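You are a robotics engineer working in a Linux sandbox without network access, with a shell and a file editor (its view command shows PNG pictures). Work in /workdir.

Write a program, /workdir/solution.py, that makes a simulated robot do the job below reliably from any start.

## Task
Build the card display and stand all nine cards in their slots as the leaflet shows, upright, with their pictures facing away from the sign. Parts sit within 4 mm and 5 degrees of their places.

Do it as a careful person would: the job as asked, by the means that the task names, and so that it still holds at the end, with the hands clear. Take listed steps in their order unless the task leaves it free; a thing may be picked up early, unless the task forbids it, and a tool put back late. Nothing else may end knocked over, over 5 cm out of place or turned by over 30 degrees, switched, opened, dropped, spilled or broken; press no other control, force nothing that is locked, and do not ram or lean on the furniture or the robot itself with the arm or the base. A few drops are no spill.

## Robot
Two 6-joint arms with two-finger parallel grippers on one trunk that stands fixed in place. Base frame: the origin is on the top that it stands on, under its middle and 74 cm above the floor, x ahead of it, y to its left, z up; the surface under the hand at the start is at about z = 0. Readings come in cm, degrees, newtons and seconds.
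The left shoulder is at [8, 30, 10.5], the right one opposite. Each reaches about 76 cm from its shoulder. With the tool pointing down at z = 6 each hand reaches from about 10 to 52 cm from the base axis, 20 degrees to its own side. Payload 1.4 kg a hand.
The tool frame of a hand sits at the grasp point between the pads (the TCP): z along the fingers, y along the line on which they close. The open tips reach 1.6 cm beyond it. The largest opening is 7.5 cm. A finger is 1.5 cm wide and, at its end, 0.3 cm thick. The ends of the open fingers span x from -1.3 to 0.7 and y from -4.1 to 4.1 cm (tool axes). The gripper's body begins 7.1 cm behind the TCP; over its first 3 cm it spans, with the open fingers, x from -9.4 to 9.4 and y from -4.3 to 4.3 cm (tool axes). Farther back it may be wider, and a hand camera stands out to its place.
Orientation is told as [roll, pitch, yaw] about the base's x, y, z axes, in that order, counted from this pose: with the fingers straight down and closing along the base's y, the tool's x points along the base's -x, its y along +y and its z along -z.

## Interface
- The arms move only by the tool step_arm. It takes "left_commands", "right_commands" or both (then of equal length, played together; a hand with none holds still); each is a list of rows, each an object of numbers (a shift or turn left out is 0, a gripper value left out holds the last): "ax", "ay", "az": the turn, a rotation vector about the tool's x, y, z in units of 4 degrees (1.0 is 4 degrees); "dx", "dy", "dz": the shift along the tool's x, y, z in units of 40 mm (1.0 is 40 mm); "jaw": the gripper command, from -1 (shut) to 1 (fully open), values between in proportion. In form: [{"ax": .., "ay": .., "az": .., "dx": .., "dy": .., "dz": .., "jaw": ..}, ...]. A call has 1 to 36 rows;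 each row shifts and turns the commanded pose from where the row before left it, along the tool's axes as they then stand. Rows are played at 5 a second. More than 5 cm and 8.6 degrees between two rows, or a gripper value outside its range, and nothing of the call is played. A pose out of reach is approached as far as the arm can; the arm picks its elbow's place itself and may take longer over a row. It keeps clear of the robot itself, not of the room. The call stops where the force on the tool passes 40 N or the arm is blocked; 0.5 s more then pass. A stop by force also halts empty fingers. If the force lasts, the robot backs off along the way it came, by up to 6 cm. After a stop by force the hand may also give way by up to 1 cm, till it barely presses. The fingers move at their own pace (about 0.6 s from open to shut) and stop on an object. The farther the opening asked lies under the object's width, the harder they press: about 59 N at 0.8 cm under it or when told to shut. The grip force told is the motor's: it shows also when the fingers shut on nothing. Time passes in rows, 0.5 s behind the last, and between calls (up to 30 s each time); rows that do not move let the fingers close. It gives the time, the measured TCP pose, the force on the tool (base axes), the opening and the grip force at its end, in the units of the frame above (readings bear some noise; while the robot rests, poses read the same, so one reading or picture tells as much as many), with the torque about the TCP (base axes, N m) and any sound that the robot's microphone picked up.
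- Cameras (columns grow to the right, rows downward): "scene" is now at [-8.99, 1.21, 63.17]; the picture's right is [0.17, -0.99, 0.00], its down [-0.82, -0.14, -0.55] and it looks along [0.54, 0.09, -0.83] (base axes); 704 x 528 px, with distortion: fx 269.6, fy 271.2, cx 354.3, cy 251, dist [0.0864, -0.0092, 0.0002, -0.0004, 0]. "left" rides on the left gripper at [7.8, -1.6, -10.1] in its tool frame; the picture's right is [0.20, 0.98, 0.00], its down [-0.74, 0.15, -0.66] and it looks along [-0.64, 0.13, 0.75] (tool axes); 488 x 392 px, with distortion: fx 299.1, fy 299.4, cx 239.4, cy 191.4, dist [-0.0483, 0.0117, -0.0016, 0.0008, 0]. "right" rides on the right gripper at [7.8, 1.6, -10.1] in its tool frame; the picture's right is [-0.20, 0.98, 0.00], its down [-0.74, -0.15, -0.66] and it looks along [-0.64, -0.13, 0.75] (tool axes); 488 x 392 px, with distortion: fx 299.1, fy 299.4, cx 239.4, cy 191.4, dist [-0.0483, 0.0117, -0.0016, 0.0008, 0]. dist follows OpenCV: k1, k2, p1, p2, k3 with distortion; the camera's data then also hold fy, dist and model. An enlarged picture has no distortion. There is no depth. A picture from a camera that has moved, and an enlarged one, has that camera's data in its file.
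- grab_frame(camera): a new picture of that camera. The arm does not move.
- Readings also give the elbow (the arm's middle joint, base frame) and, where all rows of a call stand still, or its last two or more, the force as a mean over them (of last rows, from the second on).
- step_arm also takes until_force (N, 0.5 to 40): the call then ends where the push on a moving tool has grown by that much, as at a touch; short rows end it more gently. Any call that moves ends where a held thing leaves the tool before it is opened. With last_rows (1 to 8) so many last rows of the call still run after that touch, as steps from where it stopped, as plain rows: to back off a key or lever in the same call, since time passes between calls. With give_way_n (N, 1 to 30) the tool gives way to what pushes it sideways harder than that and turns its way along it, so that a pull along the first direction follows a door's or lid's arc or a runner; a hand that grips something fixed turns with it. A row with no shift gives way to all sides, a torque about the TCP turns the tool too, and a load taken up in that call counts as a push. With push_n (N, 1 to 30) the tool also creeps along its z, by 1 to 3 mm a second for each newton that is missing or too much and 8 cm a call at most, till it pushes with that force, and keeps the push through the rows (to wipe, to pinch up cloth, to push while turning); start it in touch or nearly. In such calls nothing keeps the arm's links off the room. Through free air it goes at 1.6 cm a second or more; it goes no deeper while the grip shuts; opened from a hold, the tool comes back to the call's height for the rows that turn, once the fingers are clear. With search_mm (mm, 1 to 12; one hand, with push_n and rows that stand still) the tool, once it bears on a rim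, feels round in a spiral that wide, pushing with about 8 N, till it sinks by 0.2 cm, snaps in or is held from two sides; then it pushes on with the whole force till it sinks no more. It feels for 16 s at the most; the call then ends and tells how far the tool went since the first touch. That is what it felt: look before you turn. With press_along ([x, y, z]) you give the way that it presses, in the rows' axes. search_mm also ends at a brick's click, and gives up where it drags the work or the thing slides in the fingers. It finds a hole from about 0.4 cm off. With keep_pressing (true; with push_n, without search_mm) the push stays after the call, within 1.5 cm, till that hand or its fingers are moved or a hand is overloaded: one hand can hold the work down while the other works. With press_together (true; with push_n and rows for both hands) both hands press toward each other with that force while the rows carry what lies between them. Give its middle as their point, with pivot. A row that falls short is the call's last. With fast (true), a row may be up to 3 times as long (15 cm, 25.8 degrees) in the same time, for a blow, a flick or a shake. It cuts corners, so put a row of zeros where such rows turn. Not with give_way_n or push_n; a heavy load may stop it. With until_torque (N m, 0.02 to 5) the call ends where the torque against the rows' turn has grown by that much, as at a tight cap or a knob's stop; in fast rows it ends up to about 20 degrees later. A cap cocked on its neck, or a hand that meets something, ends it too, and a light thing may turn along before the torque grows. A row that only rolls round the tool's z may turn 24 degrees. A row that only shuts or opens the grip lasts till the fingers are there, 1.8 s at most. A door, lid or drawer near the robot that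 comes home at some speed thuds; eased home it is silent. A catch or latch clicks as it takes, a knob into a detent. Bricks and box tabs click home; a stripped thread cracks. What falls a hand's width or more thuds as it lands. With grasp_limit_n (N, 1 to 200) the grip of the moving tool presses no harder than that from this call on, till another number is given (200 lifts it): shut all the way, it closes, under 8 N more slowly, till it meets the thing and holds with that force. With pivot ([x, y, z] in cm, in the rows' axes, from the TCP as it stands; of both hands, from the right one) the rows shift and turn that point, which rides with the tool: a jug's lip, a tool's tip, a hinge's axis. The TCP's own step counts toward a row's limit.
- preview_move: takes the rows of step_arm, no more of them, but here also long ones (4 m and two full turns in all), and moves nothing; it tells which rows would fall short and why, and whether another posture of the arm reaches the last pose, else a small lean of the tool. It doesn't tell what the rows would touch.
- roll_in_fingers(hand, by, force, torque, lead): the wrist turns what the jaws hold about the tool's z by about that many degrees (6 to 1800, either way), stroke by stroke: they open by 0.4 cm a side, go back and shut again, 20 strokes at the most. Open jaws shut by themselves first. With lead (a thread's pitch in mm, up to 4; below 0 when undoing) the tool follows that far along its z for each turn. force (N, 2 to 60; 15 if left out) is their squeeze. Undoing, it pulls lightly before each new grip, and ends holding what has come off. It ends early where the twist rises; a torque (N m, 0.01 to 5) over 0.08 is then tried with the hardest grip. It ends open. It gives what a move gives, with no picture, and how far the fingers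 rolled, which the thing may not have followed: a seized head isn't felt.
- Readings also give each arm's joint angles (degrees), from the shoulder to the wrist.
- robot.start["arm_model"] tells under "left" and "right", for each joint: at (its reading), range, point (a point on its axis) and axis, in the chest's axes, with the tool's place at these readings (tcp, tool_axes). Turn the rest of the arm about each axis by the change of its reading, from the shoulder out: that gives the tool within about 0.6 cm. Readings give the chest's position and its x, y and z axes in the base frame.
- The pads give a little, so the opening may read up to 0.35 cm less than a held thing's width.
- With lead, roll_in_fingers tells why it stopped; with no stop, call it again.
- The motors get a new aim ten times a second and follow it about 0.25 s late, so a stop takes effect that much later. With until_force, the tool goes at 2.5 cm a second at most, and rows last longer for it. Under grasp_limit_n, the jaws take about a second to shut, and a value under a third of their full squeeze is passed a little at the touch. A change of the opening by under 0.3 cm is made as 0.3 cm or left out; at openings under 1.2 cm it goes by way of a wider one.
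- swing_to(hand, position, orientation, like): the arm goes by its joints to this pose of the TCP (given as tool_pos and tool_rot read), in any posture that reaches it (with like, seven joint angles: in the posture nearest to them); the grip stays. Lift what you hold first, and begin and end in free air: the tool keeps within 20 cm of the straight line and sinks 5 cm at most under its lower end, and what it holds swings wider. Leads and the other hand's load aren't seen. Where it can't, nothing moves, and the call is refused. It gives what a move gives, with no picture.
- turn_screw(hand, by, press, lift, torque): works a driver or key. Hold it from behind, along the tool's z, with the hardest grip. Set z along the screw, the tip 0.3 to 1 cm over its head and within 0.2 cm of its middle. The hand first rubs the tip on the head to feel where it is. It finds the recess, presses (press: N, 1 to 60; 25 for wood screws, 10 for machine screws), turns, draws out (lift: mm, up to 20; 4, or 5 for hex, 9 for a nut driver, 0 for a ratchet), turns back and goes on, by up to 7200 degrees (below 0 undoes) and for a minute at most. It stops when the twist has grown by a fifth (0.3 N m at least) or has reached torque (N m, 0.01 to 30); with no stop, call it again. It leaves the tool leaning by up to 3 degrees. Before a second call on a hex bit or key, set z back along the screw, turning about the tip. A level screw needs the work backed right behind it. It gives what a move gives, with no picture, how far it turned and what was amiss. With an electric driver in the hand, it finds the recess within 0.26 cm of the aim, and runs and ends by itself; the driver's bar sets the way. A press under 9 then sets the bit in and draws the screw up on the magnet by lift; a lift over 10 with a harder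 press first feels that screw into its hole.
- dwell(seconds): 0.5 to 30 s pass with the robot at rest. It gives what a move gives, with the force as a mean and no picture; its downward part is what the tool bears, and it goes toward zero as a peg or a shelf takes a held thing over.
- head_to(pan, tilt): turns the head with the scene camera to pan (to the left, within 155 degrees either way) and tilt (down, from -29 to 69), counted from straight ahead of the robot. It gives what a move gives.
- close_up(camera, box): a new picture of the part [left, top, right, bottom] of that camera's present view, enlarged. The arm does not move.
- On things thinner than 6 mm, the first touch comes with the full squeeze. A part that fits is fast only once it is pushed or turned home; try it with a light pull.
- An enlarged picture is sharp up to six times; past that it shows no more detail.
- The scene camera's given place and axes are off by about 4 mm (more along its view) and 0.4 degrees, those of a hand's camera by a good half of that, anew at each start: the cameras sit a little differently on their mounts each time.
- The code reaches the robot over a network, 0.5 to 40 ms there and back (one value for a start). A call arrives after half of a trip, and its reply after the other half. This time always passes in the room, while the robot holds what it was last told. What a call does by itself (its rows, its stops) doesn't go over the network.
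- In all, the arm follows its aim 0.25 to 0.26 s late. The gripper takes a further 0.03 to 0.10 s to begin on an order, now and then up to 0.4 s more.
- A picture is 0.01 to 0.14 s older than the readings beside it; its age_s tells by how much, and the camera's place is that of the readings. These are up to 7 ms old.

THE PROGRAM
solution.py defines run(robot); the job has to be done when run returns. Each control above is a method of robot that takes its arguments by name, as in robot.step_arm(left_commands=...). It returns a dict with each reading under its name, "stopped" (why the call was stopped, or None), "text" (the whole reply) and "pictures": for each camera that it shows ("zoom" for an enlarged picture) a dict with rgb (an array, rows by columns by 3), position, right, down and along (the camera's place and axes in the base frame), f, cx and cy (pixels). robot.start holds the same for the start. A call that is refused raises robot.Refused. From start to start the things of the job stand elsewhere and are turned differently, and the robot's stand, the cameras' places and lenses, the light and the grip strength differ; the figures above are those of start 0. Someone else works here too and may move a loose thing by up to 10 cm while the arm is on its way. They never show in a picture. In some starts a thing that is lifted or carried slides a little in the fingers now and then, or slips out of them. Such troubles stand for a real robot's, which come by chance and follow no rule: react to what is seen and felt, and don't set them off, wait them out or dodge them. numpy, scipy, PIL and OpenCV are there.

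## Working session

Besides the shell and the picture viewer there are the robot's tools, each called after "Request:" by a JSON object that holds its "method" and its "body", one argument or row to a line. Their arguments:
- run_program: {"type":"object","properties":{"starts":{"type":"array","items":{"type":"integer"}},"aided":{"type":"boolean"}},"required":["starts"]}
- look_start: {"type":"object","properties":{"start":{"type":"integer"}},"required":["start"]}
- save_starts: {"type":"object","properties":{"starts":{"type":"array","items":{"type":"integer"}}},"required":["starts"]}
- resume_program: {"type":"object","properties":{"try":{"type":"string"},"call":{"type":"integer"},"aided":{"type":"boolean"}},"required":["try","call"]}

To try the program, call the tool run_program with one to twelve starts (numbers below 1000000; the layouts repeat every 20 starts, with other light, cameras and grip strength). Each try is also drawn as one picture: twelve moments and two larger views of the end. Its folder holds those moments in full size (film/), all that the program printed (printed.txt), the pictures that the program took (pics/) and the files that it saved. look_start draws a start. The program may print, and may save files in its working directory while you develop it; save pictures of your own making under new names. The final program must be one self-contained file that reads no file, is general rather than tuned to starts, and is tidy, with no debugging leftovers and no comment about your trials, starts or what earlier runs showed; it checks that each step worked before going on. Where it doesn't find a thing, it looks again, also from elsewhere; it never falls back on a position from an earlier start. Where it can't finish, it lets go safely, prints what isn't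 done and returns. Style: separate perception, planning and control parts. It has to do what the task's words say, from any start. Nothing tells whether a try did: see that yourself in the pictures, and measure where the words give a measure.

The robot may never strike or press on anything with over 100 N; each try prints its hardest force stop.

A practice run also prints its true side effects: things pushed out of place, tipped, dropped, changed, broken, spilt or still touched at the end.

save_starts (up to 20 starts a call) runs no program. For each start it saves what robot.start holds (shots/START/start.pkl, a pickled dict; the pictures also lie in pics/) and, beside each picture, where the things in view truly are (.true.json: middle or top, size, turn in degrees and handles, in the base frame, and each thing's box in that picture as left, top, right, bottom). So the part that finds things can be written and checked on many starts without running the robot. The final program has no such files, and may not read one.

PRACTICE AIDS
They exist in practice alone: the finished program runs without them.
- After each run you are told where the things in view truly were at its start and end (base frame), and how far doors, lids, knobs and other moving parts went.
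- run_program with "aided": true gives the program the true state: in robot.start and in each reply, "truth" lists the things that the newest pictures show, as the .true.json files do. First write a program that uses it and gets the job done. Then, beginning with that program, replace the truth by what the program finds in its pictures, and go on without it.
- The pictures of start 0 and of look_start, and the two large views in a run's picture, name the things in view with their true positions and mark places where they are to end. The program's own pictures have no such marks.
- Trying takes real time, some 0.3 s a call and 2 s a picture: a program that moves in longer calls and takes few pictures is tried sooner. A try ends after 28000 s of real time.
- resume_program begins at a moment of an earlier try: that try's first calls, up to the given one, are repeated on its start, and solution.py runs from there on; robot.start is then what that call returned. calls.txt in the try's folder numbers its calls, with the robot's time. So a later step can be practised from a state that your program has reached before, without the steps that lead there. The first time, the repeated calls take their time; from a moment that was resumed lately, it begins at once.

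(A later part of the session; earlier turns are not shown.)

View /workdir/view/a.png

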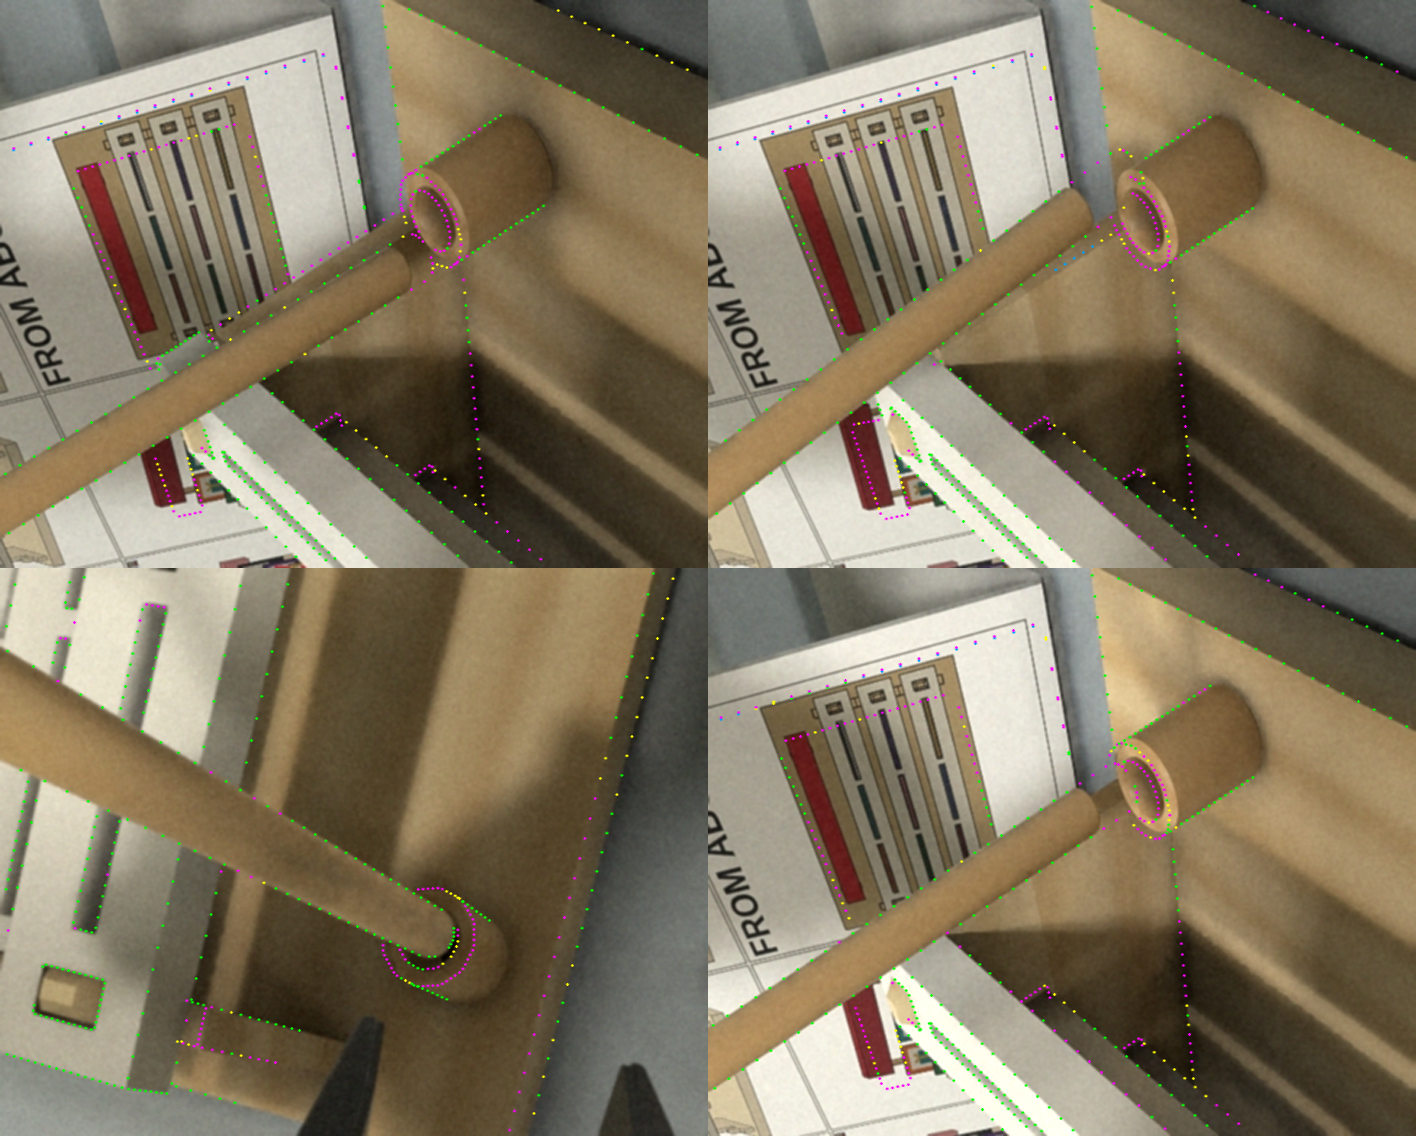

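```bash
cd /workdir; wc -l src/*; ls dev; ls runs | tail -20
```

```text
    22 src/00_head.py
    65 src/10_geometry.py
   285 src/20_kit.py
   133 src/30_kinematics.py
   626 src/40_perception.py
   480 src/50_planning.py
   127 src/55_sliding.py
   179 src/60_control.py
   188 src/70_task.py
   250 src/75_hands.py
   105 src/80_job.py
  2460 total
build.py
dims.py
ed.py
fr.py
kin.py
lay.py
lg.sh
pl.py
pl2.py
r7.pkl
rect.py
sheet.py
show.py
t1.py
t10.py
t11.py
t12.py
t13.py
t14.py
t15.py
t16.py
t17.py
t18.py
t19.py
t2.py
t20.py
t21.py
t22.py
t3.py
t4.py
t5.py
t6.py
t7.py
t8.py
t9.py
tools.py
vis0.py
x_a.py
x_common.py
x_drag.py
x_leaf.py
x_meas.py
x_meas2.py
x_push.py
x_reach.py
x_servo.py
x_servo2.py
x_servo3.py
x_survey.py
022_start8
022_start9
023_start7
024_start7
025_start2
026_start2
027_start2
028_start2
029_start2
030_start2
031_start2
032_start8
033_start1
033_start2
033_start3
033_start4
034_start2
034_start4
035_start4
036_start6
```

```bash
cd /workdir; cat src/00_head.py src/10_geometry.py src/20_kit.py
```

```text
"""Build the card display and stand the nine cards in it.

The program has these parts, in this order:
  geometry    rigid motions
  kit         the shapes of the parts, and the leaflet's plan
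  kinematics  the arms and the room that they take
  perception  a filter that fits the shapes to the edges in the hand cameras' pictures,
              and so learns both where the parts are and how the arms' readings err
  planning    grasps, viewpoints and paths that keep clear of everything
  control     joint moves that make up for the joints' friction
  task        the steps of the leaflet, each checked before the next

Lengths are in cm. Joint angles are in degrees, other angles in radians.
"""
import itertools

import cv2
import numpy as np
from scipy import ndimage
from scipy.spatial import ConvexHull
from scipy.spatial.transform import Rotation


# ======================================================================================
# Geometry
# ======================================================================================

DEG = np.pi / 180
X, Y, Z = np.eye(3)


def unit(v):
    return v / np.maximum(np.linalg.norm(v, axis=-1, keepdims=True), 1e-12)


def pose(position=(0, 0, 0), turn=(0, 0, 0)):
    """The 4x4 pose with this position and rotation vector; either may be a stack."""
    position, turn = np.broadcast_arrays(np.asarray(position, float), np.asarray(turn, float))
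    result = np.zeros(position.shape[:-1] + (4, 4))
    rotations = Rotation.from_rotvec(turn.reshape(-1, 3).copy()).as_matrix()
    result[..., :3, :3] = rotations.reshape(turn.shape + (3,))
    result[..., :3, 3] = position
    result[..., 3, 3] = 1
    return result


def from_axes(x, y, z, position):
    columns = np.stack(np.broadcast_arrays(x, y, z, position), -1)
    result = np.zeros(columns.shape[:-2] + (4, 4))
    result[..., :3, :] = columns
    result[..., 3, 3] = 1
    return result


def inverse(p):
    return np.linalg.inv(p)


def transform(p, points):
    """Points (n, 3) moved by a pose or by each of a stack of poses."""
    return points @ np.swapaxes(p[..., :3, :3], -1, -2) + p[..., None, :3, 3]


def turn_of(p):
    return Rotation.from_matrix(p[..., :3, :3]).as_rotvec()


def yaw_of(p):
    return np.arctan2(p[1, 0], p[0, 0])


def shifted(p, shift):
    """The pose moved along the world's axes."""
    return pose(shift) @ p


def adjoint(p):
    """Takes a twist (turn, shift) from the frame of p to the frame that p is given in."""
    result = np.zeros((6, 6))
    result[:3, :3] = result[3:, 3:] = p[:3, :3]
    result[3:, :3] = np.cross(p[:3, 3], p[:3, :3].T).T
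    return result


def line(a, b, count):
    return np.linspace(np.asarray(a, float), np.asarray(b, float), count)


# ======================================================================================
# The kit
# ======================================================================================
# Every part's frame is at the middle of its underside, x across the display, y towards its
# back, z up. Pictures and lettering face -y.

COLOURS = {"wood": (215, 175, 120), "cream": (205, 198, 180), "sign": (165, 45, 45), "mat": (70, 110, 70),
           "tray": (200, 195, 185), "paper": (205, 198, 185), "ink": (125, 60, 55),
           "red": (150, 30, 35), "blue": (50, 75, 140), "yellow": (190, 155, 45),
           "green": (35, 100, 55), "pink": (205, 130, 140), "purple": (80, 45, 110), "orange": (200, 100, 30),
           "teal": (30, 110, 110), "black": (30, 28, 28)}
PAINTS = list(COLOURS)


def frame_points(half):
    """Points along the edges of a box."""
    grid = np.array(list(itertools.product(*(np.linspace(-h, h, 2 + int(h / 0.9)) for h in half))))
    return grid[np.isclose(np.abs(grid), half).sum(1) >= 2]


class Shape:
    """Boxes that hide and obstruct, edges to fit to pictures, coloured spots to search for, and grips."""

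    def __init__(self, paint, symmetry=1, weight=0.0, middle=(0, 0, 0)):
        self.paint, self.weight, self.middle = paint, weight, np.array(middle, float)
        self.grips, self.widths, self.long_axis = np.zeros((0, 4, 4)), np.zeros(0), X
        self.turns = pose(turn=np.outer(np.arange(symmetry) * 2 * np.pi / symmetry, Z))
        self.boxes, self.halves, self.edges, self.tubes, self.spots = [], [], [], [], []

    def block(self, low, high, frame=np.eye(4)):
        self.boxes.append(frame @ pose(np.add(low, high) / 2))
        self.halves.append(np.subtract(high, low) / 2)

    def holds(self, points, closing, thickness):
        """Tool poses that pinch the part at these points, leaning every way in its plane."""
        leans = np.arange(0, 360, 6)[:, None] * DEG
        first = Z if abs(closing[2]) < 0.5 else Y
        z = np.sin(leans) * np.cross(closing, first) - np.cos(leans) * first
        flips = (1, -1) if len(self.turns) <= 2 else (1,)
        grips = np.concatenate([from_axes(np.cross(flip * closing, z), flip * closing, z, point)
                                for point in np.array(points, float) for flip in flips])
        self.grips = np.concatenate([self.grips, grips])
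        self.widths = np.r_[self.widths, np.full(len(grips), thickness)]

    def edge(self, a, b, face, other_face, paint=None, hole=False, weight=1.0):
        self.edges.append(np.r_[a, b, face, other_face, PAINTS.index(paint or self.paint), hole, weight])

    def prism(self, outline, depth, paint=None):
        """The edges of an outline, anticlockwise about depth, that is drawn out along depth."""
        outline, depth = np.array(outline, float), np.array(depth, float)
        along = unit(np.roll(outline, -1, 0) - outline)
        axis = unit(depth)
        faces = np.cross(along, axis)
        for k, (a, b) in enumerate(zip(outline, np.roll(outline, -1, 0))):
            for offset, cap in ((0, -axis), (depth, axis)):
                self.edge(a + offset, b + offset, cap, faces[k], paint)
            if np.cross(along[k - 1], along[k]) @ axis > 0.05:
                self.edge(a, a + depth, faces[k - 1], faces[k], paint)

    def cuboid(self, low, high, paint=None):
        (x0, y0, z0), (x1, y1, z1) = low, high
        self.block(low, high)
        self.prism([(x0, y0, z0), (x1, y0, z0), (x1, y1, z0), (x0, y1, z0)], (0, 0, z1 - z0), paint)

    def dish(self, low, high, rim):
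        (x0, y0), (x1, y1) = low, high
        self.block((x0, y0, 0), (x1, y1, TRAY_FLOOR))
        for a, b in (((x0, y0), (x0 + 0.4, y1)), ((x1 - 0.4, y0), (x1, y1)),
                     ((x0, y0), (x1, y0 + 0.4)), ((x0, y1 - 0.4), (x1, y1))):
            self.block((*a, 0), (*b, rim))

    def hole(self, x, y, z, length, width):
        corners = np.array([(-1, -1), (1, -1), (1, 1), (-1, 1)]) * (length / 2, width / 2) + (x, y)
        for a, b in zip(corners, np.roll(corners, -1, 0)):
            self.edge((*a, z), (*b, z), Z, np.cross(Z, unit(np.r_[b - a, 0])), hole=True)

    def drawing(self, outline, face, paint):
        """An outline on a face, with this paint on its left as it is seen."""
        for a, b in zip(outline, np.roll(outline, -1, 0)):
            self.edge(0.96 * a + 0.04 * b, 0.04 * a + 0.96 * b, face, np.cross(unit(b - a), face), paint, hole=2)

    def cylinder(self, x, y, bottom, top, radius, rim=True):
        self.block((x - radius * 0.85, y - radius * 0.85, bottom), (x + radius * 0.85, y + radius * 0.85, top))
        self.tubes.append((x, y, bottom, top, radius, radius))
        if rim:
            self.ring(x, y, top, radius, Z)

    def ring(self, x, y, z, radius, face, hole=False):
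        angles = np.linspace(0, 2 * np.pi, 13)
        spokes = np.c_[np.cos(angles), np.sin(angles), 0 * angles] * radius * 1.03
        for a, b in zip(spokes, spokes[1:]):
            self.edge(a + (x, y, z), b + (x, y, z), face, unit(a + b) * (-1 if hole else 1), hole=hole, weight=0.7)

    def patch(self, a, b, count, paint=None, weight=1.0):
        """Spots that have this paint or, with a weight below zero, any other."""
        self.spots += [np.r_[p, PAINTS.index(paint or self.paint), weight] for p in line(a, b, count)]

    def surround(self, x, y, z, weight):
        corners = [(-x, -y, z), (x, -y, z), (x, y, z), (-x, y, z), (-x, -y, z)]
        for a, b in zip(corners, corners[1:]):
            self.patch(a, b, 6, weight=-weight)

    def done(self):
        self.boxes, self.halves = np.array(self.boxes), np.array(self.halves)
        self.skin = np.concatenate([transform(box, frame_points(half)) for box, half in zip(self.boxes, self.halves)])
        self.skin = self.skin[np.unique(np.floor(self.skin / 1.3), axis=0, return_index=True)[1]]
        self.edges = np.array(self.edges).reshape(-1, 15)
        self.spots = np.array(self.spots).reshape(-1, 5)
        return self


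BASE_TOP, SLOT_FLOOR, SLOT_X, SLOT_Y = 2.0, 0.6, 12.0, -1.72
SOCKET_X, SOCKET_Y, SOCKET_TOP, SOCKET_FLOOR = 8.5, 7.6, 5.0, 2.2
STEP_RUN, STEP_TOPS, TAB_HEIGHT, TAB_TIP = 4.5, (3.4, 6.4, 9.4), 1.4, 0.6
SHELF_HEIGHT, CARD_PITCH, CARD_DEPTH = 1.6, 7.3, 1.2
POST_LENGTH, POST_TIP, SIGN_DEPTH = 20.0, 1.0, 2.5
CARD_WIDTH, CARD_THICKNESS, CARD_HEIGHT = 6.4, 0.24, 8.5
TRAY_FLOOR = 0.5


def base_shape():
    shape = Shape("wood")
    shape.cuboid((-14, -10, 0), (14, 10, BASE_TOP))
    for side in (-1, 1):
        shape.hole(side * SLOT_X, SLOT_Y, BASE_TOP, 0.96, 13.56)
        shape.cylinder(side * SOCKET_X, SOCKET_Y, BASE_TOP, SOCKET_TOP, 1.2)
        shape.ring(side * SOCKET_X, SOCKET_Y, SOCKET_TOP, 0.78, Z, hole=True)
    for y in (-9, -3, 3, 9):
        shape.patch((-13, y, BASE_TOP), (13, y, BASE_TOP), 8)
    shape.surround(16.5, 12.5, BASE_TOP, 0.8)
    return shape.done()


def side_shape():
    shape = Shape("wood", 1, 0.55, (0, 1.4, 3.9))
    outline = [(6.55, 0), (6.75, 0.2), (6.75, STEP_TOPS[2])]
    for step in (2, 1, 0):
        y, z = (step - 1) * STEP_RUN, STEP_TOPS[step]
        shape.block((-0.45, y - STEP_RUN / 2, 0), (0.45, y + STEP_RUN / 2, z))
        shape.block((-0.45, y - 0.7, z), (0.45, y + 0.7, z + TAB_HEIGHT))
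        shape.block((-0.25, y - 0.45, z + TAB_HEIGHT), (0.25, y + 0.45, z + TAB_HEIGHT + TAB_TIP))
        outline += [(y + 0.7, z), (y + 0.7, z + TAB_HEIGHT), (y - 0.7, z + TAB_HEIGHT), (y - 0.7, z),
                    (y - STEP_RUN / 2, z), (y - STEP_RUN / 2, STEP_TOPS[step - 1] if step else 0.2)]
        shape.patch((0, y - 1.5, z), (0, y + 1.5, z), 3)
    shape.prism([(-0.45, y, z) for y, z in outline + [(-6.55, 0)]], (0.9, 0, 0))
    lengths = np.array([edge[3:6] - edge[:3] for edge in shape.edges])
    under_tip = np.array([np.isclose(edge[2], np.add(STEP_TOPS, TAB_HEIGHT)).any() for edge in shape.edges])
    for edge, faint in zip(shape.edges, under_tip & (lengths[:, 2] == 0)):
        edge[14] = 0.0 if faint else 1.0
    shape.holds([(0, y, z) for y, z in ((-5.5, 2.6), (-3.5, 2.6), (-1, 5.3), (1, 5.3), (3.5, 5), (5.5, 5), (3.5, 8.3),
                                        (5.5, 8.3), (0, 1.2), (5.5, 1.2))], X, 0.9)
    return shape.done()


def shelf_shape():
    shape = Shape("cream", 2, 0.9, (0, 0, 0.8))
    shape.cuboid((-13.5, -1.8, 0), (13.5, 1.8, SHELF_HEIGHT))
    for x in (-SLOT_X, SLOT_X):
        shape.hole(x, 0, SHELF_HEIGHT, 1.05, 1.55)
    for x in (-CARD_PITCH, 0, CARD_PITCH):
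        shape.hole(x, 0, SHELF_HEIGHT, 6.6, 0.55)
    for y in (-1.2, 1.2):
        shape.patch((-13, y, SHELF_HEIGHT), (13, y, SHELF_HEIGHT), 12)
    shape.holds(list(itertools.product((-12.5, -10, -7, -3.5, 0), [0], (0.8, 1.5, 1.95, 2.25))), Y, 3.6)
    return shape.done()


def post_shape():
    shape = Shape("wood", 24, 0.14, (0, 0, 10))
    shape.cylinder(0, 0, 0, POST_LENGTH - POST_TIP, 0.6, rim=False)
    shape.block((-0.4, -0.4, POST_LENGTH - POST_TIP), (0.4, 0.4, POST_LENGTH))
    shape.tubes.append((0, 0, POST_LENGTH - POST_TIP, POST_LENGTH, 0.6, 0.3))
    shape.ring(0, 0, POST_LENGTH, 0.3, Z)
    shape.ring(0, 0, 0.03, 0.56, -Z)
    shape.patch((0, 0, 4), (0, 0, 19), 8)
    shape.holds([(0, 0, z) for z in (3, 6, 9, 12, 15, 17.5)], Y, 1.2)
    return shape.done()


def sign_shape():
    shape = Shape("sign", 1, 1.2, (0, 0, 2.25))
    shape.cuboid((-10.5, -1.1, 0), (10.5, 1.1, 4.5))
    for y in (-0.6, 0.6):
        shape.patch((-10, y, 4.5), (10, y, 4.5), 12)
    shape.holds(list(itertools.product((-9, -6, -3, 0, 3, 6, 9), [0], (2.2, 3.7))), Y, 2.2)
    return shape.done()


def card_shape(paint):
    shape = Shape(paint, 1, 0.09, (0, 0, CARD_HEIGHT / 2))
    x, y = CARD_WIDTH / 2, CARD_THICKNESS / 2
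    shape.cuboid((-x, -y, 0), (x, y, CARD_HEIGHT))
    shape.drawing(np.array([(-2.32, -y, 2.6), (-2.32, -y, 7.6), (2.32, -y, 7.6), (2.32, -y, 2.6)]), -Y, paint)
    shape.patch((-2.8, 0, 8.1), (2.8, 0, 8.1), 5)
    for side in (-2.8, 2.8):
        shape.patch((side, 0, 5), (side, 0, 7), 2)
    shape.holds(list(itertools.product((-2.4, -1.2, 0, 1.2, 2.4), [0], (7.3, 8.3)))
                + list(itertools.product((-2.4, 2.4), [0], (1, 3.5, 5.7))), Y, CARD_THICKNESS)
    return shape.done()


# Where the white tray's holders are.
CARD_HOLDERS = [(0, y) for y in (-5.4, 0, 5.4, 10.8)] + [(-8.82, y) for y in (-8.1, -2.7, 2.7, 8.1, 13.5)]
PACKED_CARDS = ["pink", "red", "teal", "yellow", "green", "purple", "blue", "orange", "black"]
SIDE_HOLDERS = [(6.6, -3.5), (10.6, -3.5)]
POST_HOLDERS = [(6.14, 14.3), (10.36, 9.71)]
CARD_HOLDER_FLOOR, HOLDER_TOP, POST_HOLDER_TOP = 0.7, 1.75, 3.45

# Where the parts lie on the green tray.
SHELF_PLACES, SIGN_PLACE = (-6.6, 0, 6.6), -12.6

# The leaflet: the rows from the front, each from the left as seen from the front.
LEAFLET = [["red", "blue", "yellow"], ["green", "pink", "purple"], ["orange", "teal", "black"]]


def white_tray_shape():
    shape = Shape("tray")
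    shape.dish((-13.4, -12.8), (13.6, 18.1), 1.5)
    for x, y in CARD_HOLDERS:
        shape.cuboid((x - 3.7, y - 0.75, TRAY_FLOOR), (x + 3.7, y + 0.75, HOLDER_TOP), "wood")
    for x, y in SIDE_HOLDERS:
        shape.block((x - 1.0, y - 5.0, TRAY_FLOOR), (x + 1.0, y + 5.0, HOLDER_TOP))
    for x, y in POST_HOLDERS:
        shape.block((x - 1.1, y - 1.1, TRAY_FLOOR), (x + 1.1, y + 1.1, POST_HOLDER_TOP))
    return shape.done()


def green_tray_shape():
    shape = Shape("mat")
    shape.dish((-15.4, -16.1), (15.4, 10.6), 1.2)
    for y in (-15, -9.9, -3.3, 3.3, 9.4):
        shape.patch((-14, y, TRAY_FLOOR), (14, y, TRAY_FLOOR), 8)
    return shape.done()


def leaflet_shape():
    """The leaflet is only in the way; it is known by the red signs and wooden bases drawn on it."""
    shape = Shape("paper")
    lean = pose(turn=-30 * DEG * X)
    shape.block((-21, 0, 0), (21, 0.1, 29.7), lean)
    shape.block((-21, 1, 0), (21, 20, 0.2))
    shape.block((-6, 10, 0), (6, 17, 14))
    shape.prism(transform(lean, np.array([(-21, 0, 0), (-21, 0, 29.7), (21, 0, 29.7), (21, 0, 0)])), 0.1 * lean[:3, 1])
    for paint, x, z, half in (("ink", -14.4, 9.1, 2.2), ("ink", 5.7, 10.15, 2.2), ("ink", 15.2, 8.7, 3.0),
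                              ("wood", -15.3, 18.4, 3.0), ("wood", 5, 3.7, 2.5), ("wood", 15.2, 3.5, 3.5)):
        for rise, weight in ((0, 1.0), (3.0 if z > 5 else -2.6, -0.8)):
            shape.patch(*transform(lean, np.array([(x - half, 0, z + rise), (x + half, 0, z + rise)])), 4, paint, weight)
    for paint, outline in (("ink", [(-17.1, 8.75), (-11.8, 8.35), (-11.7, 9.55), (-17.0, 9.95)]),
                           ("ink", [(2.85, 9.75), (8.5, 9.3), (8.6, 10.65), (2.9, 11.1)]),
                           ("wood", [(10.65, 3.2), (19.7, 3.2), (19.7, 9.45), (10.65, 9.45)])):
        shape.drawing(transform(lean, np.array([(x, 0, z) for x, z in outline])), -lean[:3, 1], paint)
    return shape.done()


# How far a part may be off, in degrees about and cm along its axes, and still find its way in.
LEEWAY = {"side": (2.0, 2.0, 1.6, 0.2, 0.2, 0.35), "shelf": (3.0, 1.4, 1.2, 0.25, 0.25, 0.35),
          "post": (1.8, 1.8, 90, 0.2, 0.2, 0.35), "sign": (2.5, 1.6, 1.6, 0.25, 0.25, 0.35),
          "card": (3.0, 3.0, 2.5, 0.1, 0.14, 0.35)}


class Place:
    """Where a part belongs on the base, how deep it goes in, and at which points it meets which other places' parts."""

    def __init__(self, name, kind, position, depth, ends, supports=(None, None)):
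        self.name, self.kind, self.local, self.depth = name, kind, pose(position), depth
        self.tolerances = np.multiply(LEEWAY[kind.split()[-1]], [DEG, DEG, DEG, 1, 1, 1])
        self.ends, self.supports = np.array([np.negative(ends), ends], float), supports
        self.part = None
        self.grab = {"shelf": 0.9, "sign": 0.9}.get(kind, 0.4)      # a part that has sunk this far has found its way


def leaflet_steps():
    """The places of the leaflet's steps, in its order."""
    sides = [Place(f"{name} side", "side", (sign * SLOT_X, SLOT_Y, SLOT_FLOOR), BASE_TOP - SLOT_FLOOR, 6.5 * Y)
             for name, sign in (("left", -1), ("right", 1))]
    shelves = [Place(f"{name} shelf", "shelf", (0, SLOT_Y + (row - 1) * STEP_RUN, SLOT_FLOOR + STEP_TOPS[row]),
                     TAB_HEIGHT + TAB_TIP, SLOT_X * X, sides) for row, name in enumerate(("front", "middle", "back"))]
    posts = [Place(f"{name} post", "post", (sign * SOCKET_X, SOCKET_Y, SOCKET_FLOOR), SOCKET_TOP - SOCKET_FLOOR, 0 * X)
             for name, sign in (("left", -1), ("right", 1))]
    header = [Place("sign", "sign", (0, SOCKET_Y, SOCKET_FLOOR + POST_LENGTH - SIGN_DEPTH), SIGN_DEPTH, SOCKET_X * X, posts)]
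    rows = [[Place(f"{paint} card", f"{paint} card", shelf.local[:3, 3] + ((column - 1) * CARD_PITCH, 0, SHELF_HEIGHT - CARD_DEPTH),
                   CARD_DEPTH, CARD_WIDTH / 2 * X, (shelf, shelf)) for column, paint in enumerate(paints)]
            for shelf, paints in zip(shelves, LEAFLET)]
    return [sides] + [[shelf] for shelf in shelves] + [posts, header] + rows
```

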